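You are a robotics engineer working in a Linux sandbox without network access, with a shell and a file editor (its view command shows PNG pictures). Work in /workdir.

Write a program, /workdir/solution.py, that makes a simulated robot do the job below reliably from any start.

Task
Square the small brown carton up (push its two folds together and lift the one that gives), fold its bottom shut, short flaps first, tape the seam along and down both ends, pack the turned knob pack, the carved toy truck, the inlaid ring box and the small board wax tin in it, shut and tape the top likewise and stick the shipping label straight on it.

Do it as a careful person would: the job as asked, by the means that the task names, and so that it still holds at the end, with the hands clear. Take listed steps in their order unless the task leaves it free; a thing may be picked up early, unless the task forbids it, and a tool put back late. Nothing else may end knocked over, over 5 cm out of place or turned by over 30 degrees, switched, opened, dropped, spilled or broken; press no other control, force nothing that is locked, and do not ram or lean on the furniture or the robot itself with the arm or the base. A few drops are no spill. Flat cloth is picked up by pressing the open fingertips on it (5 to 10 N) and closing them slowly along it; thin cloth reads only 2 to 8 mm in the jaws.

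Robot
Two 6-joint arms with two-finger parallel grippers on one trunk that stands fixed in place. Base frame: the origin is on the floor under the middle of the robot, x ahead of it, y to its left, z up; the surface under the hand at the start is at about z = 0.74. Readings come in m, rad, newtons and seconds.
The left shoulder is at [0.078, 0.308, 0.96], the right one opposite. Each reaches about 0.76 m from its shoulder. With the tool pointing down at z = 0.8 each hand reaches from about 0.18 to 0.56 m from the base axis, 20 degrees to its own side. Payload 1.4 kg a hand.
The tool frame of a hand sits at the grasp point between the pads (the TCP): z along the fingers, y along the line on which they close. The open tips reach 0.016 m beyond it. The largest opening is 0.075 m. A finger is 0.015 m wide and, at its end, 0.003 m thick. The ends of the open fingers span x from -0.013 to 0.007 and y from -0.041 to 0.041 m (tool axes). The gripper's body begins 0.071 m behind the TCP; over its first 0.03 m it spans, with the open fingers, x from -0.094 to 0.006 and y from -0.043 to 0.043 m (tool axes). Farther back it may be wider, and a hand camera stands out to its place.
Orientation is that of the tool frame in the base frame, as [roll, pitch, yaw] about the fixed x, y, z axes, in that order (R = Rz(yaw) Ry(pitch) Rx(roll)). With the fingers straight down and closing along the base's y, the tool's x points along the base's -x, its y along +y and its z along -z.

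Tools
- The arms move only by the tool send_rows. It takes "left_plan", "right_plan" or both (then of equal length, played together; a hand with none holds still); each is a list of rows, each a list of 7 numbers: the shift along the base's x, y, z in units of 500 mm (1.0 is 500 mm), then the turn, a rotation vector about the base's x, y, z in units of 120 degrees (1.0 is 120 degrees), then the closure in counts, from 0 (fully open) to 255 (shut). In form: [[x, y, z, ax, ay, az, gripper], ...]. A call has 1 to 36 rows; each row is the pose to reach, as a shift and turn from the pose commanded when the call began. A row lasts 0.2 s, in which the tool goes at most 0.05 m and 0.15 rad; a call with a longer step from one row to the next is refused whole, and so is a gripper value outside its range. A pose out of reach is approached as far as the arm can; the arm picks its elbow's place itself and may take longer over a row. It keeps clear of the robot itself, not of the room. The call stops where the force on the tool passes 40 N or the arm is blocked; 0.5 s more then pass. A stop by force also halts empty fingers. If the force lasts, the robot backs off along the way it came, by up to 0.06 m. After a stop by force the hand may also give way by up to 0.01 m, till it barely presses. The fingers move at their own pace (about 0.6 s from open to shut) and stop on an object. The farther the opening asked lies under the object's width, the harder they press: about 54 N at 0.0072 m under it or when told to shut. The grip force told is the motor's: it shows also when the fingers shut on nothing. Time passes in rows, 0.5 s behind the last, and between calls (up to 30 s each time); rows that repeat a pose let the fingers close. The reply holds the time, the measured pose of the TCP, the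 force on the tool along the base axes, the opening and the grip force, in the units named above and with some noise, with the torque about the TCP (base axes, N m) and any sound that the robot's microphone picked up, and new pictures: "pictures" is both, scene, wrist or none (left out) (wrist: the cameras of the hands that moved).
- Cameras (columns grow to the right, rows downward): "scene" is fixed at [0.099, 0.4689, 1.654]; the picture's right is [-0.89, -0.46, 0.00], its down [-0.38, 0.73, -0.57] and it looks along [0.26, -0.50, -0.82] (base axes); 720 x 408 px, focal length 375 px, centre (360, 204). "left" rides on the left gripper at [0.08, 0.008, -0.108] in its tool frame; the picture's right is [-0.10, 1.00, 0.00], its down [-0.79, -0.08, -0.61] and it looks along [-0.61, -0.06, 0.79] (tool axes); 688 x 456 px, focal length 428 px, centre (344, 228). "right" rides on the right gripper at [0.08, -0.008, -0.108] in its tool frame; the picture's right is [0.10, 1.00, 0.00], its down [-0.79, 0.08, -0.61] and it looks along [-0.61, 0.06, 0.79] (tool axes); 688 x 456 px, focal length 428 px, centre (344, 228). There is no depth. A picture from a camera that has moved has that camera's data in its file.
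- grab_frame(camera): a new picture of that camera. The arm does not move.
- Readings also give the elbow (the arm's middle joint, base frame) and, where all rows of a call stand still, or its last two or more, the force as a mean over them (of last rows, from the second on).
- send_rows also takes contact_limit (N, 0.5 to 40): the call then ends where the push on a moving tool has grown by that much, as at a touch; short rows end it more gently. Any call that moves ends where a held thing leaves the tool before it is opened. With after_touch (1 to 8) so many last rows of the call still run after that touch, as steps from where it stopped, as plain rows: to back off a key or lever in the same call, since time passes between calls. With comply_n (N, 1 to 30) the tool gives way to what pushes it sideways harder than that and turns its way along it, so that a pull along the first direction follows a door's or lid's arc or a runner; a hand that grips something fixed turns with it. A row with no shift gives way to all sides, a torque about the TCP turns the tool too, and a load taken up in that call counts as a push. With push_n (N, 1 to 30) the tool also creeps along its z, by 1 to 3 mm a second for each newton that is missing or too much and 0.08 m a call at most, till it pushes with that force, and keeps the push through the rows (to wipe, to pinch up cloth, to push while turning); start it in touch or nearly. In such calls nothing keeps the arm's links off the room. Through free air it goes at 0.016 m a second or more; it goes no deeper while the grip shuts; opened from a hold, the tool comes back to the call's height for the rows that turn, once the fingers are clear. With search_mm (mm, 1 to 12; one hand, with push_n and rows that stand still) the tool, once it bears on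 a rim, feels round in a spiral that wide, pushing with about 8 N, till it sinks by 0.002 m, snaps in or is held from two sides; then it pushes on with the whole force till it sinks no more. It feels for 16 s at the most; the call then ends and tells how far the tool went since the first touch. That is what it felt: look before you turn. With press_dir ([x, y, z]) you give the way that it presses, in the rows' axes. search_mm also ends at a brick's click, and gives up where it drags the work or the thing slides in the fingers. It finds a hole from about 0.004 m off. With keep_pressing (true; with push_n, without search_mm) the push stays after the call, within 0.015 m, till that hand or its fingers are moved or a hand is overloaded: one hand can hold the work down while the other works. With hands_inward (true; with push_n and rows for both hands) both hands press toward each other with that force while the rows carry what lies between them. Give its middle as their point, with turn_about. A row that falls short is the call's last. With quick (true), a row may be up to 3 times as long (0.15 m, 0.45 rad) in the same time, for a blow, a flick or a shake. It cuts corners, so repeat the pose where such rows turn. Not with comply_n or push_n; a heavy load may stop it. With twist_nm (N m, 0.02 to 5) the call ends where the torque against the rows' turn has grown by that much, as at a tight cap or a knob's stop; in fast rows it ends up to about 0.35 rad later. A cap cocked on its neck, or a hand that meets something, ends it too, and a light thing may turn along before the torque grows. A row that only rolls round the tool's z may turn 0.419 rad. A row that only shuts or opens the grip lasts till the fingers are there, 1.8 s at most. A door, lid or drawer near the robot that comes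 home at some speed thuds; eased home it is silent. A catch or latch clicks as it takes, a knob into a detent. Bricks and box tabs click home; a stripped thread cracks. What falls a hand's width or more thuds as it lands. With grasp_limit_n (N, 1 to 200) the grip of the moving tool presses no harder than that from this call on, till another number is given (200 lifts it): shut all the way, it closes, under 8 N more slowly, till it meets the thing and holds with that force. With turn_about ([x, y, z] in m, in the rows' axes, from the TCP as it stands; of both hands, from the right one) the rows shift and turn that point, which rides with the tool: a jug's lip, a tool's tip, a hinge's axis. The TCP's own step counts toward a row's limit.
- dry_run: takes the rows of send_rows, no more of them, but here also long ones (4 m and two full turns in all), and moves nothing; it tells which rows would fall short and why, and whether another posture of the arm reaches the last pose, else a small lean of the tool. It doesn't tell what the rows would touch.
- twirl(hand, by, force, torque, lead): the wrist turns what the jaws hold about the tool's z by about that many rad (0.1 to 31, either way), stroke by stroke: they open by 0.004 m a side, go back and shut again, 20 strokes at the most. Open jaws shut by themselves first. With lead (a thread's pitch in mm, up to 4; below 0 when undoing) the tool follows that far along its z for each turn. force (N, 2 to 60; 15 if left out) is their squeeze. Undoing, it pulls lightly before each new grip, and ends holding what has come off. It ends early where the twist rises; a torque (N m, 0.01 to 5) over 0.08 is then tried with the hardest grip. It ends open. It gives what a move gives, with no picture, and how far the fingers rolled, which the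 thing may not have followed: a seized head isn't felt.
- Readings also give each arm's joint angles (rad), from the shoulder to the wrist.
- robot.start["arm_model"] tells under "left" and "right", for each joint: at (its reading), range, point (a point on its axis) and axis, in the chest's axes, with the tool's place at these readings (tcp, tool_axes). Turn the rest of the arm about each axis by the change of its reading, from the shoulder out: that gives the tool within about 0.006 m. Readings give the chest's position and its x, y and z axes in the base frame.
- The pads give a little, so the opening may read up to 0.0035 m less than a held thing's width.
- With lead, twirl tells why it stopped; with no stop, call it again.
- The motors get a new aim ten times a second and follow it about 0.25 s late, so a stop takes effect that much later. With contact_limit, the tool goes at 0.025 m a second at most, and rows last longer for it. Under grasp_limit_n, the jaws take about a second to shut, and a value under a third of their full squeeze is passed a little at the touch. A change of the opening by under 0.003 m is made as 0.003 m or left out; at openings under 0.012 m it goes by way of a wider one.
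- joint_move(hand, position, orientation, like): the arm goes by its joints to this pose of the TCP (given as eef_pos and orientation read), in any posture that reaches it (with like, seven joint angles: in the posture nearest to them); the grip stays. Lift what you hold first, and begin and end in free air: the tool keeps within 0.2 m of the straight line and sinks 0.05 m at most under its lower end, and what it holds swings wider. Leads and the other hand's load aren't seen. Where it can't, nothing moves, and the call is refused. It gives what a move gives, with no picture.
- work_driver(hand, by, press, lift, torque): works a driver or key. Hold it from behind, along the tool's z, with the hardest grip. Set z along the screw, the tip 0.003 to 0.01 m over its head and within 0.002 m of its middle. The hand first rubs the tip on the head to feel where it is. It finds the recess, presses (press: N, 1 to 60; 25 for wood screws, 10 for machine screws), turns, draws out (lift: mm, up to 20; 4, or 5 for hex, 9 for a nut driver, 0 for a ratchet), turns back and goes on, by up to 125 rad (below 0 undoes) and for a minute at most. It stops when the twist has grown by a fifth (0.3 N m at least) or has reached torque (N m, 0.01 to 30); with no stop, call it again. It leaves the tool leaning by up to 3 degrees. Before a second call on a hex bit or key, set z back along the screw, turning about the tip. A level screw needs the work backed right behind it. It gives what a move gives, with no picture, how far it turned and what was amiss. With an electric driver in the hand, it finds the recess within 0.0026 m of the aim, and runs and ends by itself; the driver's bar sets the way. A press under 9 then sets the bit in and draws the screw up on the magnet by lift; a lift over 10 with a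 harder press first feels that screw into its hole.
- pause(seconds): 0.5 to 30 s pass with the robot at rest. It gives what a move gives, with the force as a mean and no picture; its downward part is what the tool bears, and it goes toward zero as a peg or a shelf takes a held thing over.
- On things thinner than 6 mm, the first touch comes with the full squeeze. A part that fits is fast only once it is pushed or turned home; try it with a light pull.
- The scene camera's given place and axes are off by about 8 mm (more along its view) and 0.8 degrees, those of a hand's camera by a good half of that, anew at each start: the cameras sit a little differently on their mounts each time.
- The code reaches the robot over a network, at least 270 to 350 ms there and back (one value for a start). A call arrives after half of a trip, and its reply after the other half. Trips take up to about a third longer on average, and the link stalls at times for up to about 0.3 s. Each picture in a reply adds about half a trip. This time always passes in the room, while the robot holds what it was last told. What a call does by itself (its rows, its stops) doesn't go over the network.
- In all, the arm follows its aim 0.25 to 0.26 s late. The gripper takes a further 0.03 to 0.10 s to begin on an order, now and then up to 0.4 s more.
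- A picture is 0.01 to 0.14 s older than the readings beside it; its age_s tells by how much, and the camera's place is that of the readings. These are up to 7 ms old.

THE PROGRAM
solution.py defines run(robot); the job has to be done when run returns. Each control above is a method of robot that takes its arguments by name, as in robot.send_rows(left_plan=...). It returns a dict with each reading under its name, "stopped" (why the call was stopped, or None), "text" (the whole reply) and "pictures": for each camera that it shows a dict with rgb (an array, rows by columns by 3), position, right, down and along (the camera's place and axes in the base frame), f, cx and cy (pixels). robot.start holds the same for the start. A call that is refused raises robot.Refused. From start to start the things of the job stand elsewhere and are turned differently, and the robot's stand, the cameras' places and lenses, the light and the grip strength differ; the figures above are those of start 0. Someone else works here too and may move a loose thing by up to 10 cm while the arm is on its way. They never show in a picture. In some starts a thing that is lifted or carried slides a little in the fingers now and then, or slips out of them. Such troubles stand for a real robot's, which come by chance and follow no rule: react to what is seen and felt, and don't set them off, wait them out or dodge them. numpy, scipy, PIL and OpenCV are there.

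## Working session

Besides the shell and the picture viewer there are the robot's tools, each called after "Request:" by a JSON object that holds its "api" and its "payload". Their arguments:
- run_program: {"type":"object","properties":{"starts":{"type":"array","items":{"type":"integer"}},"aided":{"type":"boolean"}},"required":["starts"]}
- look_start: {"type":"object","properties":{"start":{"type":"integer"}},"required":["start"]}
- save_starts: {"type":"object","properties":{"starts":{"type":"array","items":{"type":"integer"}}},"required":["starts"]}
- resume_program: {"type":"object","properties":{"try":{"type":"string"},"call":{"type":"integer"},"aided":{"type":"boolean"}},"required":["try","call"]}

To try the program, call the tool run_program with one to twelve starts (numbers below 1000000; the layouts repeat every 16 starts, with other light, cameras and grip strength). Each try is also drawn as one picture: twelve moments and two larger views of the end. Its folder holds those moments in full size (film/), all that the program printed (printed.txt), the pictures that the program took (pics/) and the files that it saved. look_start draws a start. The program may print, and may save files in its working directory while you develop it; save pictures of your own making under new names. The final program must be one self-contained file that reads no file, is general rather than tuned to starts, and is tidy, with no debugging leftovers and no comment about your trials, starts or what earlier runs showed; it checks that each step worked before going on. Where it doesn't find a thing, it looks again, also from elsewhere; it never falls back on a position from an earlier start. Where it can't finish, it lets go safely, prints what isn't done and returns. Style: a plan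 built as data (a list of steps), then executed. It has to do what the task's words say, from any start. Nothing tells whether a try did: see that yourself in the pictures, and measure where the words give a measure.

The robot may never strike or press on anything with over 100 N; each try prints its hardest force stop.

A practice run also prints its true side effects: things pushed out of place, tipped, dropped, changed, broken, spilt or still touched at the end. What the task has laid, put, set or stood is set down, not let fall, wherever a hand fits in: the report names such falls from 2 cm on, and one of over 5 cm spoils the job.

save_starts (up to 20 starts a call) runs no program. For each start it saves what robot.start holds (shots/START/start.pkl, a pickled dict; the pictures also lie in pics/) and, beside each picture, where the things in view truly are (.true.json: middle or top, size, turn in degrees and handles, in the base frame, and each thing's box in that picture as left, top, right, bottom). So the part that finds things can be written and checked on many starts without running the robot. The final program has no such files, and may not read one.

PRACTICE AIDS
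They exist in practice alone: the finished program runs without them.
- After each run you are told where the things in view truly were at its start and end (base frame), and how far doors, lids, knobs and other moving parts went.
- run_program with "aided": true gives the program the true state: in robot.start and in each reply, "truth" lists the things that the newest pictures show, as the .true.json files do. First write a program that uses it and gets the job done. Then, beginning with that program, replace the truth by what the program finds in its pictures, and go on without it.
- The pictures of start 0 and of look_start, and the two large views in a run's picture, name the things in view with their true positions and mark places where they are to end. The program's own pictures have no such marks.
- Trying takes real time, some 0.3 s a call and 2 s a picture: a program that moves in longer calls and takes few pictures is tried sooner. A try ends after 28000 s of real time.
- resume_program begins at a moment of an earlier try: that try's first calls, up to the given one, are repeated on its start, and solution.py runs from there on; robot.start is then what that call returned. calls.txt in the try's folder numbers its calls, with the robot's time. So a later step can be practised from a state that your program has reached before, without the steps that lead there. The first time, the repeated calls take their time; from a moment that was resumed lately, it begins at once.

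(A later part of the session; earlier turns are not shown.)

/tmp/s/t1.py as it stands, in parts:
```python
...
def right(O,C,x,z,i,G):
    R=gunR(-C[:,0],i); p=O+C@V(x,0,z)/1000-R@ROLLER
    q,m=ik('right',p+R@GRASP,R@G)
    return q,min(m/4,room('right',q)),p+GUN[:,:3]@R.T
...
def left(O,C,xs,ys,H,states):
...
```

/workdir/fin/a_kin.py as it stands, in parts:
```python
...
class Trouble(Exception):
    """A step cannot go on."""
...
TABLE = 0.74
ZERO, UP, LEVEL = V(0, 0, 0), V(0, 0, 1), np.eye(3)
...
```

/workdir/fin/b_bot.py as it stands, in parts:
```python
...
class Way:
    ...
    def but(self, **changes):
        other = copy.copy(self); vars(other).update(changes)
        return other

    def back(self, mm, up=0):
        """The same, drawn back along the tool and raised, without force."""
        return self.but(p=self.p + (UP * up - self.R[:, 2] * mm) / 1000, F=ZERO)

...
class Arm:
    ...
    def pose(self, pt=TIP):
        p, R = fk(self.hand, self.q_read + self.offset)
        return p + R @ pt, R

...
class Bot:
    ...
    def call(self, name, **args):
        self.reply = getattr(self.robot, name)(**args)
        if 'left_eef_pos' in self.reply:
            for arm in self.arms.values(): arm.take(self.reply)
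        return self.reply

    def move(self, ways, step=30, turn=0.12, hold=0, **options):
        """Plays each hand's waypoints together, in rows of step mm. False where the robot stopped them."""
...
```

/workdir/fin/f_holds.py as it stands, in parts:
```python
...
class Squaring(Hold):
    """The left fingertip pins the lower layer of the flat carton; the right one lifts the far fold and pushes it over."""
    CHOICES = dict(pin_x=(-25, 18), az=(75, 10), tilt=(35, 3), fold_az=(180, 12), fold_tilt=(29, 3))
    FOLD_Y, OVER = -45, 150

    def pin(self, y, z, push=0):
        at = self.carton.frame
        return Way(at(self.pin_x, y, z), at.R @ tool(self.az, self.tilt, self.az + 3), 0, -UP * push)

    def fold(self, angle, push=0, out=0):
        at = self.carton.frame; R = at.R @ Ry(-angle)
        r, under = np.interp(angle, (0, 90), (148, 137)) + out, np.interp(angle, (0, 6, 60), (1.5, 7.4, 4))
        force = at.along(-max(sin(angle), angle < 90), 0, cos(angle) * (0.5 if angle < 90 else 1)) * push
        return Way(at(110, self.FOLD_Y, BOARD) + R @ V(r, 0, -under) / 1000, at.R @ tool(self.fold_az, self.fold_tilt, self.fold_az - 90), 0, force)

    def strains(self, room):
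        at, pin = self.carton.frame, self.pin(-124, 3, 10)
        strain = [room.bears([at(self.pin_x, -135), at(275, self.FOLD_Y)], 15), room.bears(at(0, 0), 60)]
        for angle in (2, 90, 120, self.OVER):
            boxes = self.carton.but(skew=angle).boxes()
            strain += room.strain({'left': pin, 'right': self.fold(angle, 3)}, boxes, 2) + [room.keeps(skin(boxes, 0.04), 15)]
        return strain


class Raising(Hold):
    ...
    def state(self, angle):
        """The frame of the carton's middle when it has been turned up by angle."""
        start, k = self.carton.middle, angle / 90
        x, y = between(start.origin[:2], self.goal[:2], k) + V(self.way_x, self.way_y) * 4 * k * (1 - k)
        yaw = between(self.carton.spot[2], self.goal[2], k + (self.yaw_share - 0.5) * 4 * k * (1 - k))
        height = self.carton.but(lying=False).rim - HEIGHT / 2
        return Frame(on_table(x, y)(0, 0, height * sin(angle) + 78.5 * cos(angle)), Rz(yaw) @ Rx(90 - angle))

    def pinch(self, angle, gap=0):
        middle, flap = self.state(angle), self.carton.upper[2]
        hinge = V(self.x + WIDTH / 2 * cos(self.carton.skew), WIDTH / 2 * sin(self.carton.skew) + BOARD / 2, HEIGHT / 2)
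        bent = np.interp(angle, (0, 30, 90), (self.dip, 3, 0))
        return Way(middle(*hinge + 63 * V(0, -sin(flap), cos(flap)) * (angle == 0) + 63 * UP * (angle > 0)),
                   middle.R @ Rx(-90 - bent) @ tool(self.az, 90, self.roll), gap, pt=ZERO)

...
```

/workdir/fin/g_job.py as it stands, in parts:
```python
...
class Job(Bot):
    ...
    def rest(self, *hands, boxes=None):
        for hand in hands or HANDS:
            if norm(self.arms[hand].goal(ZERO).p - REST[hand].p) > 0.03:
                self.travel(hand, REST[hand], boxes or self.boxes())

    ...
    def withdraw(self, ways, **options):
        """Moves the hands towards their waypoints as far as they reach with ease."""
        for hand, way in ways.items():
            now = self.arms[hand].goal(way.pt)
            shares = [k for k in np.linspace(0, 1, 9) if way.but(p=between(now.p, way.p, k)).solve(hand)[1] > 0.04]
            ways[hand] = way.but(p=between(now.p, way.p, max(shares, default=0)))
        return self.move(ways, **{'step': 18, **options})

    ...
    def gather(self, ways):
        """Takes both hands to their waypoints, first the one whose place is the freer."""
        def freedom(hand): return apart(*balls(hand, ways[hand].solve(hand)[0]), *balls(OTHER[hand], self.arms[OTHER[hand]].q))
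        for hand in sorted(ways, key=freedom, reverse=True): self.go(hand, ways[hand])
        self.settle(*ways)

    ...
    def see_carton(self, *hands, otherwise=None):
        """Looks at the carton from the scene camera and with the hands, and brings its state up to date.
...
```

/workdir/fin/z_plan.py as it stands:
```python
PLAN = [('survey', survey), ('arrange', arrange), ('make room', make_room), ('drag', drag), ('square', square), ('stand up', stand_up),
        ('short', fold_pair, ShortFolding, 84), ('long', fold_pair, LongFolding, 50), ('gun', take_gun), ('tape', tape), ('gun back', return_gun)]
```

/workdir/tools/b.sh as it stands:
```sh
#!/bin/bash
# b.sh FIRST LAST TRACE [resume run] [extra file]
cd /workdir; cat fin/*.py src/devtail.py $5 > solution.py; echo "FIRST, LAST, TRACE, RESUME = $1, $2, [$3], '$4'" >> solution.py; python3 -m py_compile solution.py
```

```bash
cd /workdir && cat fin/g_job.py fin/i_carton.py fin/j_seal.py fin/z_plan.py
```

```text
# ---------------------------------------------------------------- the job's state

REST = {'left': Way(V(0.26, 0.40, 0.99), tool(25, 10), pt=ZERO), 'right': Way(V(0.26, -0.44, 0.99), tool(-30, 10), pt=ZERO)}
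CAMERA_AT = {hand: V(0.08, 0.008 * SIDE[hand], -0.108) for hand in HANDS}


def camera_axes(hand):
    """A hand camera's right, down and along in the tool frame, as columns."""
    along, down = unit((-0.61, -0.06 * SIDE[hand], 0.79)), V(-0.79, -0.08 * SIDE[hand], -0.61)
    right = unit(np.cross(down, along))
    return np.c_[right, np.cross(along, right), along]


def watching(hand, eye, target, roll):
    """The waypoint that puts a hand's camera at eye, with target above the fingers in its picture."""
    along = unit(target - eye); down = rotv(along * rad(roll)) @ unit(np.cross(along, np.cross(V(1, 0, 0), along)))
    R = np.c_[np.cross(down, along), down, along] @ Rx(-13) @ camera_axes(hand).T
    return Way(eye, R, 75, pt=CAMERA_AT[hand])


class Job(Bot):
    """The robot, its cameras and what it knows of the table."""

    def __init__(self, robot):
        super().__init__(robot)
        self.carton, self.spots = None, {}      # spots: x, y and yaw of each thing that stands on the table
        self.near, self.sides = 0.35, (-0.6, 0.3)       # the table's near edge (x), and its right and left edges (y)
        self.layout, self.gun_home = None, None

    def boxes(self, *without):
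        """What stands on the table, as boxes."""
        things = [box for name, spot in self.spots.items() if name not in without for box in shape(name, spot)]
        return things + ([] if 'carton' in without else self.carton.boxes())

    def room(self, *without): return Room(self.boxes(*without), self.near)

    def rest(self, *hands, boxes=None):
        for hand in hands or HANDS:
            if norm(self.arms[hand].goal(ZERO).p - REST[hand].p) > 0.03:
                self.travel(hand, REST[hand], boxes or self.boxes())

    def hold(self, kind, room=None, **given):
        """The best hold of a kind for the carton as it is, sought also from the choices that the layout has made."""
        tried = []
        for start in [(), *(hold.choices for _, hold in self.layout.holds() if type(hold) is kind)]:
            tried.append(kind.suited(room or self.room('carton'), start, **{'carton': self.carton, **given}))
            if tried[-1].left_over < 1: break
        best = min(tried, key=lambda hold: hold.left_over)
        self.log_hold(best)
        return best

    def withdraw(self, ways, **options):
        """Moves the hands towards their waypoints as far as they reach with ease."""
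        for hand, way in ways.items():
            now = self.arms[hand].goal(way.pt)
            shares = [k for k in np.linspace(0, 1, 9) if way.but(p=between(now.p, way.p, k)).solve(hand)[1] > 0.04]
            ways[hand] = way.but(p=between(now.p, way.p, max(shares, default=0)))
        return self.move(ways, **{'step': 18, **options})

    def go(self, hand, way, boxes=None, **options):
        """Takes a hand to a waypoint, the other one making way where it has to."""
        other = OTHER[hand]
        if apart(*balls(hand, way.solve(hand)[0]), *balls(other, self.arms[other].q)) < 0.005: self.rest(other)
        self.travel(hand, way, boxes or self.boxes(), **options)

    def gather(self, ways):
        """Takes both hands to their waypoints, first the one whose place is the freer."""
        def freedom(hand): return apart(*balls(hand, ways[hand].solve(hand)[0]), *balls(OTHER[hand], self.arms[OTHER[hand]].q))
        for hand in sorted(ways, key=freedom, reverse=True): self.go(hand, ways[hand])
        self.settle(*ways)

    def viewpoints(self, hand, targets, boxes, reach):
        """One viewpoint on each target, in postures that differ as much as they can, in a short order."""
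        points, other = hand_points(0.075), balls(OTHER[hand], self.arms[OTHER[hand]].q)
        chosen = []
        for target in targets:
            fine = []
            for _ in range(600):
                slant = unit(V(*self.rng.normal(size=2) * 0.55, 1))
                way = watching(hand, target + slant * self.rng.uniform(*reach), target, self.rng.uniform(-180, 180))
                q, margin = way.solve(hand)
                ordinary = margin > 0.2 and slant[2] > 0.6 and chain(hand, q)[2][3:, 0].min() > 0.14 and abs(q[4] - math.pi / 2) < 0.9
                if ordinary and clearance(hand, q, points, boxes, other) > 0.035:
                    unlike = [norm((q - c) * V(1.5, 1.5, 1.5, 1, 1, 0.6)) for c, _ in chosen] or [-norm(q - self.arms[hand].q)]
                    fine.append((min(unlike), q, way))
                    if len(fine) == 25: break
            if fine: chosen.append(max(fine, key=lambda f: f[0])[1:])
        q = self.arms[hand].q
        while chosen:
            q, way = chosen.pop(int(np.argmin([abs(c - q).max() for c, _ in chosen])))
            yield way

    def tour(self, hand, targets, boxes, reach=(0.27, 0.42)):
        """Takes a hand's picture of each target that it can get a view of."""
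        for way in self.viewpoints(hand, targets, boxes, reach):
            try: self.travel(hand, way, boxes)
            except Trouble: continue
            yield self.eyes.look(hand)

    def spot_of(self, name, views, near=None):
        """Where the views show a thing, or None. What has a colour like its own is left out of them."""
        alike = ('carton', 'leaflet', 'toy truck', 'ring box') if name in ('toy truck', 'ring box') else ()
        return locate(name, views, self.boxes(name, *{'carton', *self.spots} - {*alike}), near)[0]

    def note(self, name, spot):
        """Keeps a thing's new spot, at the one of its like turns that is nearest to the old; gives how far it moved."""
        old = self.spots[name]
        self.spots[name] = V(*spot[:2], old[2] + wrap(spot[2] - old[2], SYMMETRY[name]))
        return norm(spot[:2] - old[:2])

    def find(self, name):
        """Looks for a thing that is not where it was, ever wider about that place."""
        self.rest()
        last, views = on_table(*self.spots[name]), [self.eyes.look('scene')]
        hand = 'left' if last.origin[1] > -0.1 else 'right'
        for spread in (30, 80, 150):
            views += self.tour(hand, [last(*self.rng.normal(size=2) * spread) for _ in range(2)], self.boxes() + UNEXPLORED[:1])
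            spot = self.spot_of(name, views)
            if spot is not None: return self.note(name, spot)
            hand = OTHER[hand] if abs(last.origin[1]) < 0.25 else hand
        raise Trouble(f'the {name} is not to be seen')

    def see_carton(self, *hands, otherwise=None):
        """Looks at the carton from the scene camera and with the hands, and brings its state up to date.

        otherwise is a state that it may be in instead.
        """
        views = []
        for _ in range(3):
            for hand in hands or HANDS:
                walls = corners(self.carton.boxes()[::3]).mean(1)
                views += self.tour(hand, [between(walls.mean(0), wall, 0.3) for wall in walls[:2]], self.boxes(), (0.33, 0.45))
            views.append(self.eyes.look('scene'))
            carton, share = fit_carton(views, self.carton)
            for state in filter(None, (self.carton, otherwise)):
                if share < 0.65: carton, share = max((carton, share), fit_carton(views, sought_carton(views, state)), key=lambda f: f[1])
            self.log(carton, share, views)
            if share > 0.5:
                self.carton = carton
                return
            self.rest(*hands)
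        raise Trouble('the carton is not to be seen as it should be')


UNEXPLORED = [(V(0.5, 0, TABLE), LEVEL, V(0.4, 1, 0.09)), (V(0.86, -0.3, TABLE), LEVEL, V(0.3, 0.4, 0.4)),
              (V(0.4, 0.9, 1), LEVEL, V(1, 0.33, 1)), (V(0.4, -1, 1), LEVEL, V(1, 0.28, 1))]
OVERVIEW = {'left': [(0.27, 0.2), (0.5, 0.25), (0.52, 0.05)], 'right': [(0.45, -0.5), (0.64, -0.3), (0.24, -0.35)]}
CARTON_MARKS = {'left': [(-70, -70), (-70, 70), (-40, 0), (0, -60), (0, 60), (-70, 0)],
                'right': [(-50, -70), (-50, 70), (200, -70), (200, 70), (75, 0), (150, 0)]}


def survey(job):
    """Looks at the table from many postures, and calibrates arms and cameras on the flat carton."""
    first = [job.eyes.refresh(View(camera, job.robot.start['pictures'][camera], job.arms)) for camera in ('scene', 'right')]
    job.rest(boxes=UNEXPLORED)
    views = [job.eyes.look('scene')]
    spot = flat_carton(first + views)
    for hand in ('right', 'left'):
        views += job.tour(hand, [V(x, y, TABLE) for x, y in OVERVIEW[hand]], UNEXPLORED, (0.36, 0.48))
        if spot is None: spot = flat_carton(views)
        if spot is None: raise Trouble('the flat carton is not to be seen')
        views += job.tour(hand, [on_table(*spot)(*mark) for mark in CARTON_MARKS[hand]], UNEXPLORED)
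        job.rest(hand, boxes=UNEXPLORED)
    job.carton, share = job.eyes.calibrate(views, spot, (50, 45, 30, 18, 10, 6))
    job.log(job.carton, share, views)
    if share < 0.5: raise Trouble('the pictures of the flat carton do not agree')
    job.near, job.sides = table_edges(views)
    for name in ('feeder', 'leaflet', 'gun', *GOODS):
        hand = 'right' if name in ('leaflet', 'gun') else 'left'
        for _ in range(4):
            spot = feeder(views) if name == 'feeder' else leaflet(views, job.boxes()) if name == 'leaflet' else job.spot_of(name, views)
            if spot is not None: break
            views += job.tour(hand, [V(x, y, TABLE) + job.rng.normal(size=3) * V(0.06, 0.06, 0) for x, y in OVERVIEW[hand]], UNEXPLORED)
        else:
            raise Trouble(f'the {name} is not to be seen')
        job.spots[name] = spot
    job.gun_home = job.spots['gun']

# ---------------------------------------------------------------- squaring the carton

def fixtures(job): return job.room('carton', 'gun', *GOODS)


def arrange(job):
    """Chooses where on the table each piece of work is done."""
    plans = []
    for start in ((), (0.41, -0.26, -100, 0.38, -0.2, -35, 0.38, -0.22, -80), (0.38, -0.2, -80, 0.35, -0.17, -45, 0.36, -0.17, -90)):
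        plans.append(Arrangement.suited(fixtures(job), start, known={}))
        if plans[-1].left_over < 2.2: break
    job.layout = min(plans, key=lambda plan: plan.left_over)
    job.layout.known.clear()
    job.log_layout(plans)


def fit_to_square(job):
    return job.hold(Squaring).left_over < 1.2 and job.hold(Raising, carton=job.carton.but(skew=90), goal=job.layout.standing).left_over < 1.2


def make_room(job):
    holds = [hold for _, hold in job.layout.holds()]
    if job.carton.skew < 20:
        holds.append(job.hold(Dragging, fixtures(job), goal=job.layout.flat))
    clear_away(job, Sweep(*holds))


def drag(job):
    """Slides the flat carton to where both hands can square it."""
    for _ in range(8):
        off = job.carton.spot - job.layout.flat
        if (norm(off[:2]) < 0.01 and abs(off[2]) < 3) or (norm(off[:2]) < 0.03 and abs(off[2]) < 10 and fit_to_square(job)): return
        hold = job.hold(Dragging, goal=job.layout.flat)
        job.gather({hand: hold.press(hand, 0, 30) for hand in HANDS})
        job.move({hand: [hold.press(hand, 0, 8), hold.press(hand, 0, 0, -7 * UP)] for hand in HANDS}, step=5, hold=2)
        shares, ways = np.linspace(0, hold.part, 9), {hand: [] for hand in HANDS}
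        for hand, (last, share) in itertools.product(HANDS, zip(shares, shares[1:])):
            step = hold.press(hand, share).p - hold.press(hand, last).p
            ways[hand].append(hold.press(hand, share, 0, 2.8 * step / (norm(step) + 0.0002) - 7 * UP))
        job.move(ways, step=8, hold=2)
        for _ in range(3):
            misses = {hand: (hold.press(hand, hold.part).p - arm.pose()[0]) * V(1, 1, 0) for hand, arm in job.arms.items()}
            job.log_text(str([fmt(m[:2] * 1000) for m in misses.values()]))
            if max(map(norm, misses.values())) < 0.005: break
            ways = {hand: [hold.press(hand, hold.part, 0, ways[hand][-1].F + 150 * miss)] for hand, miss in misses.items()}
            job.move(ways, hold=2)
        job.move({hand: hold.press(hand, hold.part, 0, -5 * UP).but(p=arm.pose()[0]) for hand, arm in job.arms.items()})
        job.withdraw({hand: hold.press(hand, hold.part, 40) for hand in HANDS})
        job.carton = job.carton.but(spot=hold.spot(hold.part))
        job.see_carton()
    raise Trouble('the flat carton does not slide into place')


def pin_lower_layer(job, hold):
    """Feels with the left fingertip for the narrow ledge by which the lower layer juts out, and presses on it."""
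    def height(y):
        trace, job.trace = job.trace, False
        job.move({'left': [job.left.goal().back(0, 14), hold.pin(y - 5, 22)]}, step=12)
        job.move({'left': [hold.pin(y - 2, 13), hold.pin(y, 7), hold.pin(y, 7, 4)]}, step=4, hold=1)
        job.trace = trace
        return (job.left.pose()[0][2] - TABLE) * 1000

    def on_ledge(z): return 1.3 < z - np.median(heights[:3]) < 4.8

    y, heights = -137, [height(-139), height(-137)]
    while y < -108 and heights[-1] < np.median(heights[:3]) + 4.8 and not all(map(on_ledge, heights[-3:])):
        y += 2; heights.append(height(y))
    job.log_text(f'ledge {y} {fmt(heights, 1)}')
    for back in (0, 3.5, 5, 2, 6.5):
        if on_ledge(height(y - back) if back else heights[-1]):
            job.move({'left': hold.pin(y - back, 6, 11)}, hold=1)
            job.log_text(f'  {back} {(job.left.pose()[0][2] - TABLE) * 1000:.1f}')
            return True
    return False


def push_over(job, hold):
    """Lifts the far fold with the right fingertip and pushes it over, as far as it takes to spring back upright."""
    job.move({'right': [hold.fold(0, 0, 18).back(0, 5), hold.fold(0, 0, 15).but(F=-1.5 * UP)]}, step=4, hold=1)
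    floor = UP * (job.right.pose()[0][2] - TABLE - 0.001)
    def arc(angles, push): return {'right': [way.but(p=way.p + floor) for way in (hold.fold(angle, push) for angle in angles)]}

    job.move(arc([0], 2), step=4, hold=1)
    job.move(arc((3, 6, 12, 20, 30), 3), step=8)
    job.move(arc((45, 60, 75, 90, 105, 120, 135, hold.OVER), 3), step=12, hold=3)
    aim = hold.OVER
    for _ in range(3):
        x, _, z = job.carton.frame.local(job.right.pose()[0] - floor)
        short = hold.OVER - heading((x - LENGTH / 2, z - BOARD)) - 1.7
        job.log_text(f'short {short:.1f}')
        if not 1.5 < short < 20: break
        aim += short
        job.move(arc([aim], 3), step=8, hold=3)
    job.move(arc((135, 120, 105, 90, 75, 60), 0), step=15)


def square(job):
    """Pins the lower layer, lifts the far fold and pushes it past upright, so that the carton springs back to square."""
    for _ in range(4):
        flat, hold = job.carton, job.hold(Squaring)
        job.gather({'left': hold.pin(-146, 30), 'right': hold.fold(0, 0, 22).back(0, 25)})
        if pin_lower_layer(job, hold):
            push_over(job, hold)
            job.carton = job.carton.but(skew=90)
        job.withdraw({'left': job.left.goal().back(45, 10)})
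        job.see_carton(otherwise=flat)
        if job.carton.skew > 75: return
    raise Trouble('the carton does not open')


def stand_up(job):
    """Pinches the lying carton's upper flap and stands the carton on its other end."""
    hold = job.hold(Raising, goal=job.layout.standing)
    job.rest('right')
    job.gather({'left': hold.pinch(0, 44).back(60)})
    job.move({'left': hold.pinch(0, 44)}, step=15, hold=1)
    job.move({'left': hold.pinch(0, 0)}, hold=3)
    if not 1.2 < job.left.gap < 6: raise Trouble('the flap is not between the fingers')
    job.move({'left': [hold.pinch(angle) for angle in range(10, 91, 10)]}, step=15, turn=0.08, hold=1)
    job.move({'left': hold.pinch(90, 40)}, hold=2)
    job.withdraw({'left': hold.pinch(90, 40).back(55)})
    job.carton = job.carton.but(spot=hold.goal, lying=False)
    job.see_carton()

# ---------------------------------------------------------------- shutting and taping an end

def fold_pair(job, kind, springs_to):
    """Pushes two facing flaps well past where they are to stay, and holds them there while their creases set."""
    hold = job.hold(kind)
    def pushes(*steps): return {hand: [hold.push(hand, *step) for step in steps] for hand in HANDS}

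    job.gather({hand: hold.push(hand, 0, 0, 24).back(0, 35) for hand in HANDS})
    job.move(pushes((0, 0, 24), (0, 0, 5)), step=15)
    angles = np.linspace(0, hold.DEEP, 10)[1:]
    for part in np.split(angles, 3): job.move(pushes(*[(angle, np.interp(angle, (0, 30), (2, 3.5))) for angle in part]), step=10, hold=1)
    job.move(pushes((hold.DEEP, 3.5)), hold=15)
    job.move(pushes(*[(angle,) for angle in np.linspace(hold.DEEP, springs_to - 12, 4)[1:]]), step=15)
    job.withdraw({hand: arm.goal().back(0, 60) for hand, arm in job.arms.items()})
    job.carton = hold.folded(springs_to)
    job.see_carton()


def take_gun(job):
    lay_gun_ready(job, Sweep(*[hold for _, hold in job.layout.holds()][2:]))
    pick(job, 'gun', lambda: ('right', GUN_GRIP))
    job.gun_rest = job.spots.pop('gun')


def tape(job):
    hold = job.hold(Taping)
    low, end = hold.LEG + 12, hold.END
    job.go('left', hold.shut(70, 75)); job.settle('left')
    job.move({'left': [hold.shut(30, 75, V(0, 0, -3)), hold.shut(10, 60, V(0, 0, -8)), hold.shut(0, 40, V(0, 0, -14))]}, step=10, hold=3)
    job.carton = job.carton.but(upper=[90] * 4)
    job.go('right', hold.roller(end + 25, low, hold.rise), turn=0.08); job.settle('right')
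    job.move({'right': [hold.roller(end + 3, low, hold.rise), hold.roller(end, low, hold.rise, V(-5.5, 0, 0))], 'left': [hold.shut(0, 40, V(0, 0, -16)), hold.shut(0, 40, V(3, 0, -16))]}, step=8, hold=3)
    for down in (low - 25, low - 50, 12):
        job.move({'right': hold.roller(end, down, hold.rise, V(-5.5, 0, 0))}, step=6)
    job.move({'right': [hold.roller(end - 4, 3, hold.rise, V(-3, 0, -3)), hold.roller(end - 14, 0, hold.rise, V(0, 0, -6))], 'left': hold.shut(0, 40, V(0, 0, -16))}, step=6)
    job.move({'right': hold.roller(50, 0, hold.rise - 6, V(0, 0, -6))}, step=8)
    job.withdraw({'left': hold.shut(45, 40)})
    job.go('left', hold.steady(35))
    job.move({'left': [hold.steady(3), hold.steady(0, V(0, 0, -16))]}, step=10, hold=1)
    for x in (0, -55, -108):
        job.move({'right': hold.roller(x, 0, np.interp(x, (-108, 50), (hold.fall, hold.rise - 6)), V(0, 0, -6))}, step=8)
    job.move({'right': [hold.roller(-end + 3, 2, hold.fall, V(0, 0, -3)), hold.roller(-end - 5, 10, hold.fall, V(0, 0, -1)), hold.roller(-end - 2, 18, hold.fall)]}, step=6)
    job.move({'right': hold.roller(-end, 18, hold.fall, V(5.5, 0, 0)), 'left': hold.steady(0, V(-3, 0, -16))}, hold=3)
    for down in (40, 60, low):
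        job.move({'right': hold.roller(-end, down, hold.fall, V(5.5, 0, 0))}, step=6)
    job.move({'right': hold.roller(-end, low, hold.fall), 'left': hold.steady(0, V(0, 0, -16))})
    for k in (0.33, 0.66, 1):
        job.move({'right': hold.roller(-end - 50 * k, low - 90 * k, hold.fall + 10 * k)}, step=8)
    job.withdraw({'left': hold.steady(50)})
    job.rest('left')


def return_gun(job):
    job.spots['gun'] = job.gun_rest
    put(job, 'gun', 'right', GUN_GRIP, job.gun_rest)
    job.see_carton()

PLAN = [('survey', survey), ('arrange', arrange), ('make room', make_room), ('drag', drag), ('square', square), ('stand up', stand_up),
        ('short', fold_pair, ShortFolding, 84), ('long', fold_pair, LongFolding, 50), ('gun', take_gun), ('tape', tape), ('gun back', return_gun)]
```

```bash
cd /workdir && cat fin/h_carry.py; mkdir -p bak && cp -r fin bak/fin_0822
```

```text
# ---------------------------------------------------------------- carrying things

def grips(point, turns): return [Frame(V(*point) / 1000, tool(az, tilt)) for az in turns for tilt in range(-30, 41, 10)]


GRIPS = {'knob pack': grips((0, 0, 29), (0, 180)), 'toy truck': grips((0, 0, 31), (0, 180)), 'ring box': grips((0, 0, 29), range(0, 360, 90)),
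         'wax tin': grips((0, 0, 25), range(0, 360, 30)), 'gun': grips((-75, -18, 25), (0,))[2:7]}
JAWS = {'knob pack': 48, 'toy truck': 28, 'ring box': 52, 'wax tin': 56, 'gun': 23}     # a thing's width between the pads, mm
WEIGHT = {'gun': (V(30, -5, 25), 4), **{name: (V(0, 0, 18), 1) for name in GOODS}}      # where its weight acts, and that weight


def grasp(spot, grip, gap=None, up=0):
    """The waypoint at which the hand has the grip on a thing at spot."""
    at = on_table(*spot)
    return Way(at(*grip.origin * 1000) + UP * up / 1000, at.R @ grip.R, gap, pt=ZERO)


def wide(name): return min(JAWS[name] + 32, 75)
def eyeing(way): return way.but(p=way.p + UP * 0.03 + way.R @ V(0.04, 0, -0.07))


def awkwardness(room, hand, name, spot, grip):
    """How much stands against a hand taking a thing from spot, or leaving it there, with this grip."""
    way = grasp(spot, grip, wide(name))
    if way.solve(hand)[1] < 0: return 50
    tips = way.p + hand_points(way.gap / 1000)[:len(FINGER)] @ way.R.T
    strain = [s for w in (way, way.back(50), eyeing(way)) for s in room.strain({hand: w})]
    return norm(strain + [room.keeps(tips, 10)]) + 0.5 * (1 + way.R[2, 2])


def holding(job, hand, name): return abs(job.arms[hand].gap - JAWS[name] + 1) < 6


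def pick(job, name, choose):
    """Takes a thing up from the table. choose() gives the hand, the grip and whatever goes with them; so does this."""
    sought = False
    for _ in range(7):
        hand, grip, *more = choose(); arm = job.arms[hand]
        job.go(hand, eyeing(grasp(job.spots[name], grip, 75)))
        spot = job.spot_of(name, [job.eyes.look(hand)], job.spots[name])
        sought = spot is None and not sought
        if sought: job.find(name)
        if sought or spot is not None and job.note(name, spot) > 0.02: continue
        way = grasp(job.spots[name], grip, wide(name))
        job.move({hand: way.back(45)}, hold=1); job.settle(hand)
        if job.move({hand: way}, step=12, hold=1) and norm(arm.pose(ZERO)[0] - way.p) < 0.012:
            job.move({hand: way.but(gap=0)}, hold=3)
        if holding(job, hand, name):
            arm.load = grip.local(WEIGHT[name][0] / 1000) / 1000, WEIGHT[name][1]
            arm.held = grip.local(GUN_SKIN / 1000 if name == 'gun' else skin(shape(name, ZERO)) - UP * TABLE) / 1000
            if job.withdraw({hand: way.but(gap=0).back(0, 65)}, hold=1) and holding(job, hand, name): return hand, grip, *more
        arm.release()
        job.move({hand: Way(gap=75)}, hold=2); job.withdraw({hand: way.but(gap=75).back(30, 45)})
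    raise Trouble(f'the {name} cannot be picked up')


def put(job, name, hand, grip, spot):
    """Sets the thing in a hand down at spot. False where it slipped out on the way."""
    arm = job.arms[hand]
    try:
        job.go(hand, grasp(spot, grip, up=55), job.boxes(name), turn=0.1)
    except Trouble:
        if holding(job, hand, name): raise
    if holding(job, hand, name):
        job.move({hand: grasp(spot, grip, up=12)}, step=15, hold=1); job.settle(hand)
    kept = holding(job, hand, name)
    if kept:
        arm.release()
        job.move({hand: grasp(spot, grip, up=-1)}, step=5, hold=1)
        job.move({hand: grasp(spot, grip, wide(name))}, hold=3)
        job.withdraw({hand: grasp(spot, grip).back(30, 35)})
    at = arm.pose(ZERO)[0]
    arm.release(); job.spots[name] = V(*spot) if kept else V(*at[:2], spot[2])
    return kept


def carry(job, name, choose):
    """Moves a thing. choose() gives the hand, the grip and the spot to take it to."""
    for _ in range(4):
        if put(job, name, *pick(job, name, choose)): return
        job.find(name)
    raise Trouble(f'the {name} keeps slipping')


def free_spots(job, name, about, yaws, points=np.zeros((0, 3))):
    """Spots on the table where a thing stands clear of the others and of the points, nearest to about first."""
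    others, (right, left) = job.boxes(name), job.sides
    places = itertools.product(np.arange(job.near + 0.035, 0.62, 0.02), np.arange(right + 0.04, left - 0.035, 0.02))
    for x, y in sorted(places, key=lambda place: norm(place - about[:2]))[:400]:
        for yaw in yaws:
            own = shape(name, (x, y, yaw)); edges = skin(own[:1]); lost = max(job.near - edges[:, 0].min(), right - edges[:, 1].min(), edges[:, 1].max() - left)
            if lost < -0.005 and distance(skin(own), others).min() > 0.025 and distance(points, own).min(initial=1) > 0.028:
                yield V(x, y, yaw)


def best_move(job, name, spots, further=lambda spot: 0, held=None):
    """The least awkward hand, grip and spot for moving a thing to one of the spots; earlier ones are preferred."""
    room, best = job.room(name), (40,)
    takes = sorted(((awkwardness(room, hand, name, job.spots[name], grip), hand, grip) for hand in HANDS[name == 'gun':] for grip in held or GRIPS[name]), key=lambda t: t[0])
    for k, spot in enumerate(spots):
        if k * 0.004 + takes[0][0] > best[0] - 0.3: break
        later = further(spot) + k * 0.004
        for cost, hand, grip in takes[:10]:
            if later + cost < best[0]:
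                best = min(best, (later + cost + awkwardness(room, hand, name, spot, grip), hand, grip, spot), key=lambda b: b[0])
    job.log_choice(name, best)
    if best[0] > 10: raise Trouble(f'there is no way to move the {name}')
    return best[1:]


def clear_away(job, sweep):
    """Moves what is loose out of a sweep."""
    for name in sorted(('gun', *GOODS), key=lambda name: -job.spots[name][1]):
        if distance(sweep.points, shape(name, job.spots[name])).min() < 0.02:
            about = job.spots[name] + V(0, -0.05 if name == 'gun' else 0.05, 0)
            yaws = (40, 20, 0, -20) if name == 'gun' else about[2] + V(0, 45, -45, 90, -90)
            carry(job, name, lambda: best_move(job, name, free_spots(job, name, about, yaws, sweep.points)))
            job.rest()


def lay_gun_ready(job, sweep):
    """Turns the gun on the table so that the right hand can take the grip for taping."""
    def regrip(spot): return awkwardness(job.room('gun'), 'right', 'gun', spot, GUN_GRIP)
    if regrip(job.spots['gun']) > 1.5:
        carry(job, 'gun', lambda: best_move(job, 'gun', free_spots(job, 'gun', V(0.38, -0.56), (50, 35, 65), sweep.points), regrip))
```

Request:
{"api": "resume_program", "payload": {"try": "064_start0", "call": 102, "aided": true}}

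```text
start 0: the program ran to its end; ended at 488 s after 91 calls; force stops 2, the hardest at 44 N; side effects: none; picture: runs/068_start0/film.png
truly, at the start (base frame, m): small brown carton middle [0.506, -0.221, 0.742], turned -89.0 degrees; turned knob pack middle [0.447, 0.208, 0.758], turned -175.0 degrees; small brown carton inside top [0.461, -0.222, 0.818], turned -89.0 degrees; carved toy truck middle [0.492, 0.017, 0.759], turned 97.0 degrees; inlaid ring box middle [0.363, -0.055, 0.759], turned -13.0 degrees; small board wax tin middle [0.323, 0.085, 0.755], turned -37.0 degrees; shipping label middle [0.594, 0.043, 0.815], turned -102.0 degrees; small brown carton left bottom flap middle [0.42, -0.188, 0.748], turned to 0.0 degrees (shut 90.0, open 0.0); small brown carton front bottom flap middle [0.417, -0.223, 0.742], turned to 0.0 degrees (shut 90.0, open 0.0); small brown carton left wall middle [0.505, -0.186, 0.748], turned to 2.0 degrees (shut 90.0, open 0.0); small brown carton back bottom flap middle [0.42, -0.373, 0.751], turned to 0.0 degrees (shut 90.0, open 0.0); small brown carton back wall middle [0.509, -0.371, 0.751], turned to 178.0 degrees (shut 90.0, open 0.0); small brown carton left top flap middle [0.59, -0.184, 0.748], turned to 0.0 degrees (shut 90.0, open 0.0); small brown carton front top flap middle [0.595, -0.219, 0.742], turned to 0.0 degrees (shut 90.0, open 0.0); small brown carton back top flap middle [0.598, -0.369, 0.751], turned to 0.0 degrees (shut 90.0, open 0.0); label feeder middle [0.619, 0.038, 0.777], turned -102.0 degrees
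truly, at the end (base frame, m): small brown carton middle [0.34, -0.164, 0.742], turned -42.0 degrees; turned knob pack middle [0.447, 0.208, 0.758], turned -175.0 degrees; carved toy truck middle [0.557, 0.187, 0.759], turned 96.0 degrees; inlaid ring box middle [0.336, 0.179, 0.759], turned -13.0 degrees; small board wax tin middle [0.319, 0.127, 0.755], turned -31.0 degrees; shipping label middle [0.594, 0.043, 0.815], turned -102.0 degrees; small brown carton back bottom flap middle [0.31, -0.257, 0.896], turned to -8.7 degrees (shut 90.0, open 0.0); small brown carton right bottom flap middle [0.379, -0.316, 0.815], turned to 1.2 degrees (shut 90.0, open 0.0); small brown carton back wall middle [0.369, -0.192, 0.89], turned to 105.7 degrees (shut 90.0, open 0.0); small brown carton right wall middle [0.437, -0.254, 0.815], turned to 74.3 degrees (shut 90.0, open 0.0); small brown carton front bottom flap middle [0.28, -0.23, 0.742], turned to 1.1 degrees (shut 90.0, open 0.0); small brown carton left bottom flap middle [0.215, -0.165, 0.816], turned to 0.6 degrees (shut 90.0, open 0.0); red tape gun middle [0.485, -0.604, 0.769], turned 28.0 degrees; small brown carton back top flap middle [0.429, -0.126, 0.89], turned to -0.4 degrees (shut 90.0, open 0.0); small brown carton left wall middle [0.272, -0.103, 0.816], turned to 74.3 degrees (shut 90.0, open 0.0); small brown carton right top flap middle [0.494, -0.191, 0.815], turned to -0.0 degrees (shut 90.0, open 0.0)
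truly, parts that move: small brown carton left bottom flap turns from 90 (shut) to 0 (open) degrees: 0 at the start, 0 to 0.6 on the way, 0.6 at the end; small brown carton front bottom flap turns from 90 (shut) to 0 (open) degrees: 0 at the start, -0.1 to 1.1 on the way, 1.1 at the end; small brown carton left wall turns from 90 (shut) to 0 (open) degrees: 2 at the start, 2 to 135.1 on the way, 74.3 at the end; small brown carton back bottom flap turns from 90 (shut) to 0 (open) degrees: 0 at the start, -27.6 to 0 on the way, -8.7 at the end; small brown carton back wall turns from 90 (shut) to 0 (open) degrees: 178 at the start, 45 to 178 on the way, 105.7 at the end; small brown carton left top flap turns from 90 (shut) to 0 (open) degrees: 0 at the start, 0 to 0 on the way, 0 at the end; small brown carton front top flap turns from 90 (shut) to 0 (open) degrees: 0 at the start, 0 to 0.7 on the way, 0.7 at the end; small brown carton back top flap turns from 90 (shut) to 0 (open) degrees: 0 at the start, -7.2 to 0 on the way, -0.4 at the end
  Squaring -21 78 35 180 29 | 2.8
#105 r[282 -44 26] F[-0 0 -1] lW=2 c[429 -104 742]-76/0
#106 r[280 -47 22] F[0 -0 1] lW=2 c[429 -104 742]-76/0
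  ledge -117 [2.0 2.0 2.0 2.0 1.9 2.0 1.8 1.8 1.8 4.3 4.8 9.5]
#133 l[-22 -125 2] F[0 1 -11] lW=2 c[430 -104 742]-76/0
    3.5 2.0
#134 r[276 -45 5] F[-1 0 -3] lW=2 c[430 -104 742]-76/0
#135 r[259 -45 6] F[-2 -0 1] lW=2 c[430 -103 742]-76/0
#136 r[241 -42 71] F[-3 -1 2] lW=28 c[431 -101 742]-76/0
#137 r[11 -46 104] F[-9 2 -16] lW=135 rb=2 c[431 -101 742]-75/0
  short 12.8
#138 r[10 -48 102] F[-15 5 -27] lW=135 rb=2 c[431 -100 742]-75/0
  short 11.7
  #139 NOTE stopped in row 3 (right hand): the force on the tool passed its limit at 43 N (the reading []
#139 r[10 -56 106] F[0 0 0] lW=132 rb=2 c[427 -89 742]-75/0
  short 13.0
  #140 NOTE stopped in row 16 (right hand): the force on the tool passed its limit at 44 N (the readin []
#140 r[-56 -41 100] F[0 0 0] lW=132 rb=2 c[421 -20 742]-78/0
#141 r[190 -39 115] F[-0 -2 7] lW=91 rb=2 c[425 -17 742]-77/0
#142 l[-32 -148 47] F[0 -0 1] lW=91 rb=2 c[425 -17 742]-77/0
  see #152 [429 -12 -75] 0.86 n5 sk91 [-3 3 -1 0] err[-4 6 -0]2
4 square #152 t0 cpu3 lW=91 rb=2 c[425 -17 742]-77/0
  Raising 7 45 19 89 0.35 -0.02 0.01 | 19.8
  see #169 [373 -163 -20] 0.12 n5 sk92 [-3 3 -2 -0] err[34 -65 124]22
  see #180 [363 -172 -6] 0.10 n10 sk89 [-3 4 -0 0] err[26 71 124]36
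  see #191 [378 -128 -42] 0.23 n15 sk89 [-2 3 5 0] err[4 -25 124]0
FAILED 5 stand up #193: the carton is not to be seen as it should be
```

```bash
cd /workdir && sed -i 's/FOLD_Y, OVER = -45, 150/FOLD_Y, OVER = -45, 137/' fin/f_holds.py && cat > /tmp/x1.py <<'E'

def push_over(job, hold):
    job.move({'right': [hold.fold(0, 0, 18).back(0, 5), hold.fold(0, 0, 15).but(F=-1.5 * UP)]}, step=4, hold=1)
    floor = UP * (job.right.pose()[0][2] - TABLE - 0.001)
    def arc(angles, push): return {'right': [way.but(p=way.p + floor) for way in (hold.fold(angle, push) for angle in angles)]}
    job.move(arc([0], 2), step=4, hold=1)
    job.move(arc((3, 6, 12, 20, 30), 3), step=8)
    job.move(arc((45, 60, 75), 3), step=12)
    for dwell in (0, 3, 10, 30):
        print('dwell', dwell)
        job.move(arc((90, 105, 120, hold.OVER), 3), step=12, hold=1)
        if dwell: job.call('pause', seconds=dwell)
        job.move(arc((120, 105, 90, 75), 0), step=10)
        job.call('pause', seconds=5); print('   ', job.state())
    job.call('pause', seconds=30); print('   ', job.state())

def stand_up(job):
    hold = job.hold(Raising, goal=job.layout.standing)
    job.rest('right')
    job.gather({'left': hold.pinch(0, 44).back(60)})
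    job.move({'left': hold.pinch(0, 44)}, step=15, hold=1)
    job.move({'left': hold.pinch(0, 0)}, hold=3)
    if not 1.2 < job.left.gap < 6: raise Trouble('the flap is not between the fingers')
    for a in (0, 20, 40, 60, 80):
        job.move({'left': [hold.pinch(angle) for angle in (a + 5, a + 10, a + 20) if angle <= 90]}, step=15, turn=0.08, hold=1)
    job.move({'left': hold.pinch(90, 40)}, hold=2)
    job.withdraw({'left': hold.pinch(90, 40).back(55)})
    job.carton = job.carton.but(spot=hold.goal, lying=False)
    job.see_carton()
PLAN[5] = ('stand up', stand_up)
E
tools/b.sh 4 7 "4,5,6,7" 064_start0 /tmp/x1.py
```

```text
(no output)
```

Request:
{"api": "resume_program", "payload": {"try": "064_start0", "call": 102, "aided": true}}

```text
start 0: the program ran to its end; ended at 707 s after 146 calls; force stops 0; side effects: none; picture: runs/069_start0/film.png
truly, at the start (base frame, m): small brown carton middle [0.506, -0.221, 0.742], turned -89.0 degrees; turned knob pack middle [0.447, 0.208, 0.758], turned -175.0 degrees; small brown carton inside top [0.461, -0.222, 0.818], turned -89.0 degrees; carved toy truck middle [0.492, 0.017, 0.759], turned 97.0 degrees; inlaid ring box middle [0.363, -0.055, 0.759], turned -13.0 degrees; small board wax tin middle [0.323, 0.085, 0.755], turned -37.0 degrees; shipping label middle [0.594, 0.043, 0.815], turned -102.0 degrees; small brown carton left bottom flap middle [0.42, -0.188, 0.748], turned to 0.0 degrees (shut 90.0, open 0.0); small brown carton front bottom flap middle [0.417, -0.223, 0.742], turned to 0.0 degrees (shut 90.0, open 0.0); small brown carton left wall middle [0.505, -0.186, 0.748], turned to 2.0 degrees (shut 90.0, open 0.0); small brown carton back bottom flap middle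 [0.42, -0.373, 0.751], turned to 0.0 degrees (shut 90.0, open 0.0); small brown carton back wall middle [0.509, -0.371, 0.751], turned to 178.0 degrees (shut 90.0, open 0.0); small brown carton left top flap middle [0.59, -0.184, 0.748], turned to 0.0 degrees (shut 90.0, open 0.0); small brown carton front top flap middle [0.595, -0.219, 0.742], turned to 0.0 degrees (shut 90.0, open 0.0); small brown carton back top flap middle [0.598, -0.369, 0.751], turned to 0.0 degrees (shut 90.0, open 0.0); label feeder middle [0.619, 0.038, 0.777], turned -102.0 degrees
truly, at the end (base frame, m): small brown carton middle [0.305, -0.036, 0.866], turned -11.0 degrees; turned knob pack middle [0.447, 0.208, 0.758], turned -175.0 degrees; small brown carton inside top [0.32, 0.039, 0.911], turned -11.0 degrees; carved toy truck middle [0.557, 0.187, 0.759], turned 96.0 degrees; small board wax tin middle [0.313, 0.076, 0.755], turned -33.0 degrees; shipping label middle [0.594, 0.043, 0.815], turned -102.0 degrees; small brown carton back bottom flap middle [0.341, 0.114, 0.955], turned to -1.2 degrees (shut 90.0, open 0.0); small brown carton back wall middle [0.341, 0.113, 0.866], turned to 92.1 degrees (shut 90.0, open 0.0); small brown carton left bottom flap middle [0.248, 0.052, 0.927], turned to 69.2 degrees (shut 90.0, open 0.0); small brown carton left wall middle [0.213, 0.06, 0.866], turned to 87.9 degrees (shut 90.0, open 0.0); small brown carton back top flap middle [0.341, 0.113, 0.778], turned to 0.7 degrees (shut 90.0, open 0.0); red tape gun middle [0.485, -0.604, 0.769], turned 28.0 degrees; small brown carton left top flap middle [0.214, 0.06, 0.782], turned to 1.0 degrees (shut 90.0, open 0.0); small brown carton right bottom flap middle [0.418, 0.02, 0.948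], turned to 24.0 degrees (shut 90.0, open 0.0); small brown carton front bottom flap middle [0.305, -0.036, 0.955], turned to 0.8 degrees (shut 90.0, open 0.0); small brown carton right wall middle [0.433, 0.017, 0.866], turned to 87.9 degrees (shut 90.0, open 0.0)
truly, parts that move: small brown carton left bottom flap turns from 90 (shut) to 0 (open) degrees: 0 at the start, 0 to 123.7 on the way, 69.2 at the end; small brown carton front bottom flap turns from 90 (shut) to 0 (open) degrees: 0 at the start, -1.9 to 3.4 on the way, 0.8 at the end; small brown carton left wall turns from 90 (shut) to 0 (open) degrees: 2 at the start, 2 to 135 on the way, 87.9 at the end; small brown carton back bottom flap turns from 90 (shut) to 0 (open) degrees: 0 at the start, -16.3 to 3.5 on the way, -1.2 at the end; small brown carton back wall turns from 90 (shut) to 0 (open) degrees: 178 at the start, 45 to 178 on the way, 92.1 at the end; small brown carton left top flap turns from 90 (shut) to 0 (open) degrees: 0 at the start, 0 to 1.1 on the way, 1 at the end; small brown carton front top flap turns from 90 (shut) to 0 (open) degrees: 0 at the start, -7.7 to 1.6 on the way, 1 at the end; small brown carton back top flap turns from 90 (shut) to 0 (open) degrees: 0 at the start, -5.3 to 7.6 on the way, 0.7 at the end
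2]-47/63
#173 l[-63 66 246] F[-1 -2 -0] g3 lW=84 c[369 -128 869]-38/89
#174 l[-64 63 244] F[-1 -1 -0] g39 lW=84 c[368 -127 866]-38/90
#175 l[-96 37 277] F[-1 -0 1] g39 lW=84 c[368 -127 866]-38/90
  see #184 [426 -65 -37] 0.79 n5 sk85 [-2 -0 0 3] err[3 8 0]1
5 stand up #184 t0 cpu3 ft=2 lW=84 c[368 -127 866]-38/90
  ShortFolding -18 54 52 15 -21 77 25 29 | 1.5
#187 r[140 -17 261] F[-0 -0 0] ft=2 lW=84 c[368 -127 866]-38/90
#188 l[-121 -19 226] F[-0 0 0] r[122 -18 224] F[-0 -0 1] ft=2 lW=84 c[367 -127 866]-38/90
#189 l[-88 -18 215] F[4 -0 -4] r[92 -15 218] F[-5 -1 -2] fb=-2 ft=2 lb=33 lW=83 rb=28 c[367 -124 866]-38/90
#190 l[-75 -17 171] F[3 -0 -4] r[91 -8 194] F[-4 -1 -5] bb=-4 fb=-2 ft=2 lb=96 lW=88 rb=50 c[366 -125 866]-38/90
#191 l[-87 -19 128] F[-1 1 -1] r[96 -16 137] F[-1 -1 -1] bb=-4 lb=124 lW=87 rb=27 c[338 -99 866]-40/90
#192 l[-87 -19 128] F[-1 1 -1] r[96 -16 136] F[-1 -1 -1] bb=-4 lb=124 lW=87 rb=27 c[338 -99 866]-40/90
#193 l[-63 -20 192] F[0 0 0] r[62 -19 189] F[-0 -0 1] bb=-4 lb=70 lW=87 rb=24 c[318 -84 866]-45/90
#194 l[-62 -19 231] F[0 0 -0] r[62 -20 252] F[-0 -0 1] bb=-4 lb=70 lW=87 rb=24 c[318 -84 866]-45/90
  see #203 [379 -28 -45] 0.73 n5 sk87 [-0 84 -3 84] err[0 6 0]0
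6 short #203 t0 cpu3 bb=-4 lb=70 lW=87 rb=24 c[318 -84 866]-45/90
  LongFolding 10 47 -51 37 21 96 39 129 | 0.8
#207 l[9 102 259] F[-0 0 0] r[10 -105 260] F[-0 -0 0] bb=-4 lb=70 lW=87 rb=24 c[318 -84 866]-45/90
#208 l[10 105 259] F[0 -0 -0] r[10 -105 257] F[-0 -0 0] bb=-4 lb=70 lW=87 rb=24 c[318 -84 866]-45/90
#209 l[10 88 221] F[0 -0 -0] r[9 -88 220] F[0 -0 1] bb=-2 lb=70 lW=87 rb=24 c[315 -87 866]-45/90
#210 l[15 89 222] F[0 -7 -3] r[4 -78 200] F[0 8 -2] bb=2 fb=3 lb=70 lW=88 rb=24 c[321 -81 866]-47/90
#211 l[27 92 222] F[-0 -9 -6] r[-1 -75 174] F[0 11 -4] bb=2 fb=2 lb=70 lW=88 rb=24 c[324 -80 866]-51/90
#212 l[36 108 222] F[0 -10 -9] r[1 -61 172] F[-2 15 -11] bb=2 bt=7 ft=-8 lb=70 lW=88 rb=24 c[335 -70 866]-53/90
#213 l[37 108 222] F[0 -10 -9] r[1 -60 172] F[-2 15 -11] bb=2 bt=8 ft=-8 lb=70 lW=88 rb=24 c[336 -70 866]-53/90
#214 l[20 86 225] F[-0 -5 -2] r[-2 -83 183] F[1 8 -0] bb=4 lb=70 lW=91 rb=24 c[315 -84 874]-53/92
#215 l[20 86 284] F[-1 -5 -2] r[-0 -84 241] F[1 9 0] bb=4 lb=70 lW=91 rb=24 c[317 -86 932]-52/91
  see #224 [352 49 -87] 0.13 n5 sk85 [50 84 50 84] err[-68 -64 0]78
  see #235 [323 63 14] 0.37 n10 sk90 [50 84 50 84] err[4 11 0]1
  see #246 [324 44 -10] 0.20 n15 sk88 [50 84 50 84] err[3 5 0]1
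FAILED 7 long #248: the carton is not to be seen as it should be
```

```bash
cd /workdir && sed -n 1,45p runs/069_start0/printed.txt | cut -c1-150
```

```text
  Squaring -21 78 35 180 29 | 0.7
#105 r[281 -45 24] F[-0 -0 1] lW=2 c[429 -104 742]-76/0
#106 r[279 -45 28] F[0 0 0] lW=2 c[429 -104 742]-76/0
  ledge -117 [2.0 2.1 2.0 2.0 1.9 1.9 2.0 1.7 1.7 4.0 4.9 9.1]
#133 l[-21 -125 2] F[-0 0 -11] lW=2 c[430 -103 742]-76/0
    3.5 1.6
#134 r[277 -45 5] F[-1 0 -3] lW=2 c[430 -103 742]-76/0
#135 r[259 -44 6] F[-2 -1 1] lW=2 c[430 -103 742]-76/0
#136 r[240 -42 72] F[-3 -1 2] lW=28 c[431 -101 742]-76/0
#137 r[144 -45 139] F[-2 -0 1] lW=76 c[431 -100 742]-76/0
dwell 0
#138 r[13 -47 104] F[-2 0 -4] lW=135 c[431 -100 742]-76/0
#139 r[150 -46 142] F[-0 0 -1] lW=78 c[431 -100 742]-76/0
    lW=78 c[431 -100 742]-76/0
dwell 3
#141 r[12 -48 105] F[-2 0 -4] lW=135 c[431 -100 742]-76/0
#143 r[150 -45 141] F[0 -0 0] lW=90 c[431 -100 742]-76/0
    lW=90 c[431 -100 742]-76/0
dwell 10
#145 r[11 -48 106] F[-2 1 -4] lW=135 c[431 -100 742]-76/0
#147 r[149 -46 141] F[0 0 0] lW=92 c[431 -100 742]-76/0
    lW=92 c[431 -100 742]-76/0
dwell 30
#149 r[11 -47 106] F[-2 0 -4] lW=135 c[431 -100 742]-76/0
#151 r[149 -45 141] F[0 -0 0] lW=92 c[431 -99 742]-75/0
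    lW=92 c[431 -99 742]-75/0
    lW=92 c[432 -99 742]-76/0
#154 l[-28 -146 47] F[0 -0 0] lW=92 c[432 -99 742]-76/0
  see #164 [438 -93 -74] 0.94 n5 sk92 [-1 1 2 1] err[-4 7 -0]2
4 square #164 t0 cpu2 lW=92 c[432 -99 742]-76/0
  Raising 0 47 20 89 0.32 -0.01 -0.00 | 2.6
#167 l[-6 -114 154] F[1 0 0] g44 lW=92 c[432 -99 742]-76/0
#168 l[1 -111 176] F[1 0 -4] g3 bb=-16 lW=90 c[431 -100 744]-75/1
#169 l[-7 -85 228] F[1 0 -1] g3 bb=-10 lW=95 c[406 -106 775]-71/18
#170 l[-9 -44 270] F[-0 -1 -1] g3 bb=-6 lW=95 c[390 -112 812]-65/35
#171 l[-23 3 289] F[1 -0 -1] g3 bb=-7 lW=94 c[382 -118 840]-56/53
#172 l[-34 42 290] F[-0 0 -4] g3 bb=-16 bt=-5 lW=90 c[389 -127 852]-47/63
#173 l[-63 66 246] F[-1 -2 -0] g3 lW=84 c[369 -128 869]-38/89
#174 l[-64 63 244] F[-1 -1 -0] g39 lW=84 c[368 -127 866]-38/90
#175 l[-96 37 277] F[-1 -0 1] g39 lW=84 c[368 -127 866]-38/90
  see #184 [426 -65 -37] 0.79 n5 sk85 [-2 -0 0 3] err[3 8 0]1
5 stand up #184 t0 cpu3 ft=2 lW=84 c[368 -127 866]-38/90
  ShortFolding -18 54 52 15 -21 77 25 29 | 1.5
#187 r[140 -17 261] F[-0 -0 0] ft=2 lW=84 c[368 -127 866]-38/90
#188 l[-121 -19 226] F[-0 0 0] r[122 -18 224] F[-0 -0 1] ft=2 lW=84 c[367 -127 866]-38/90
```

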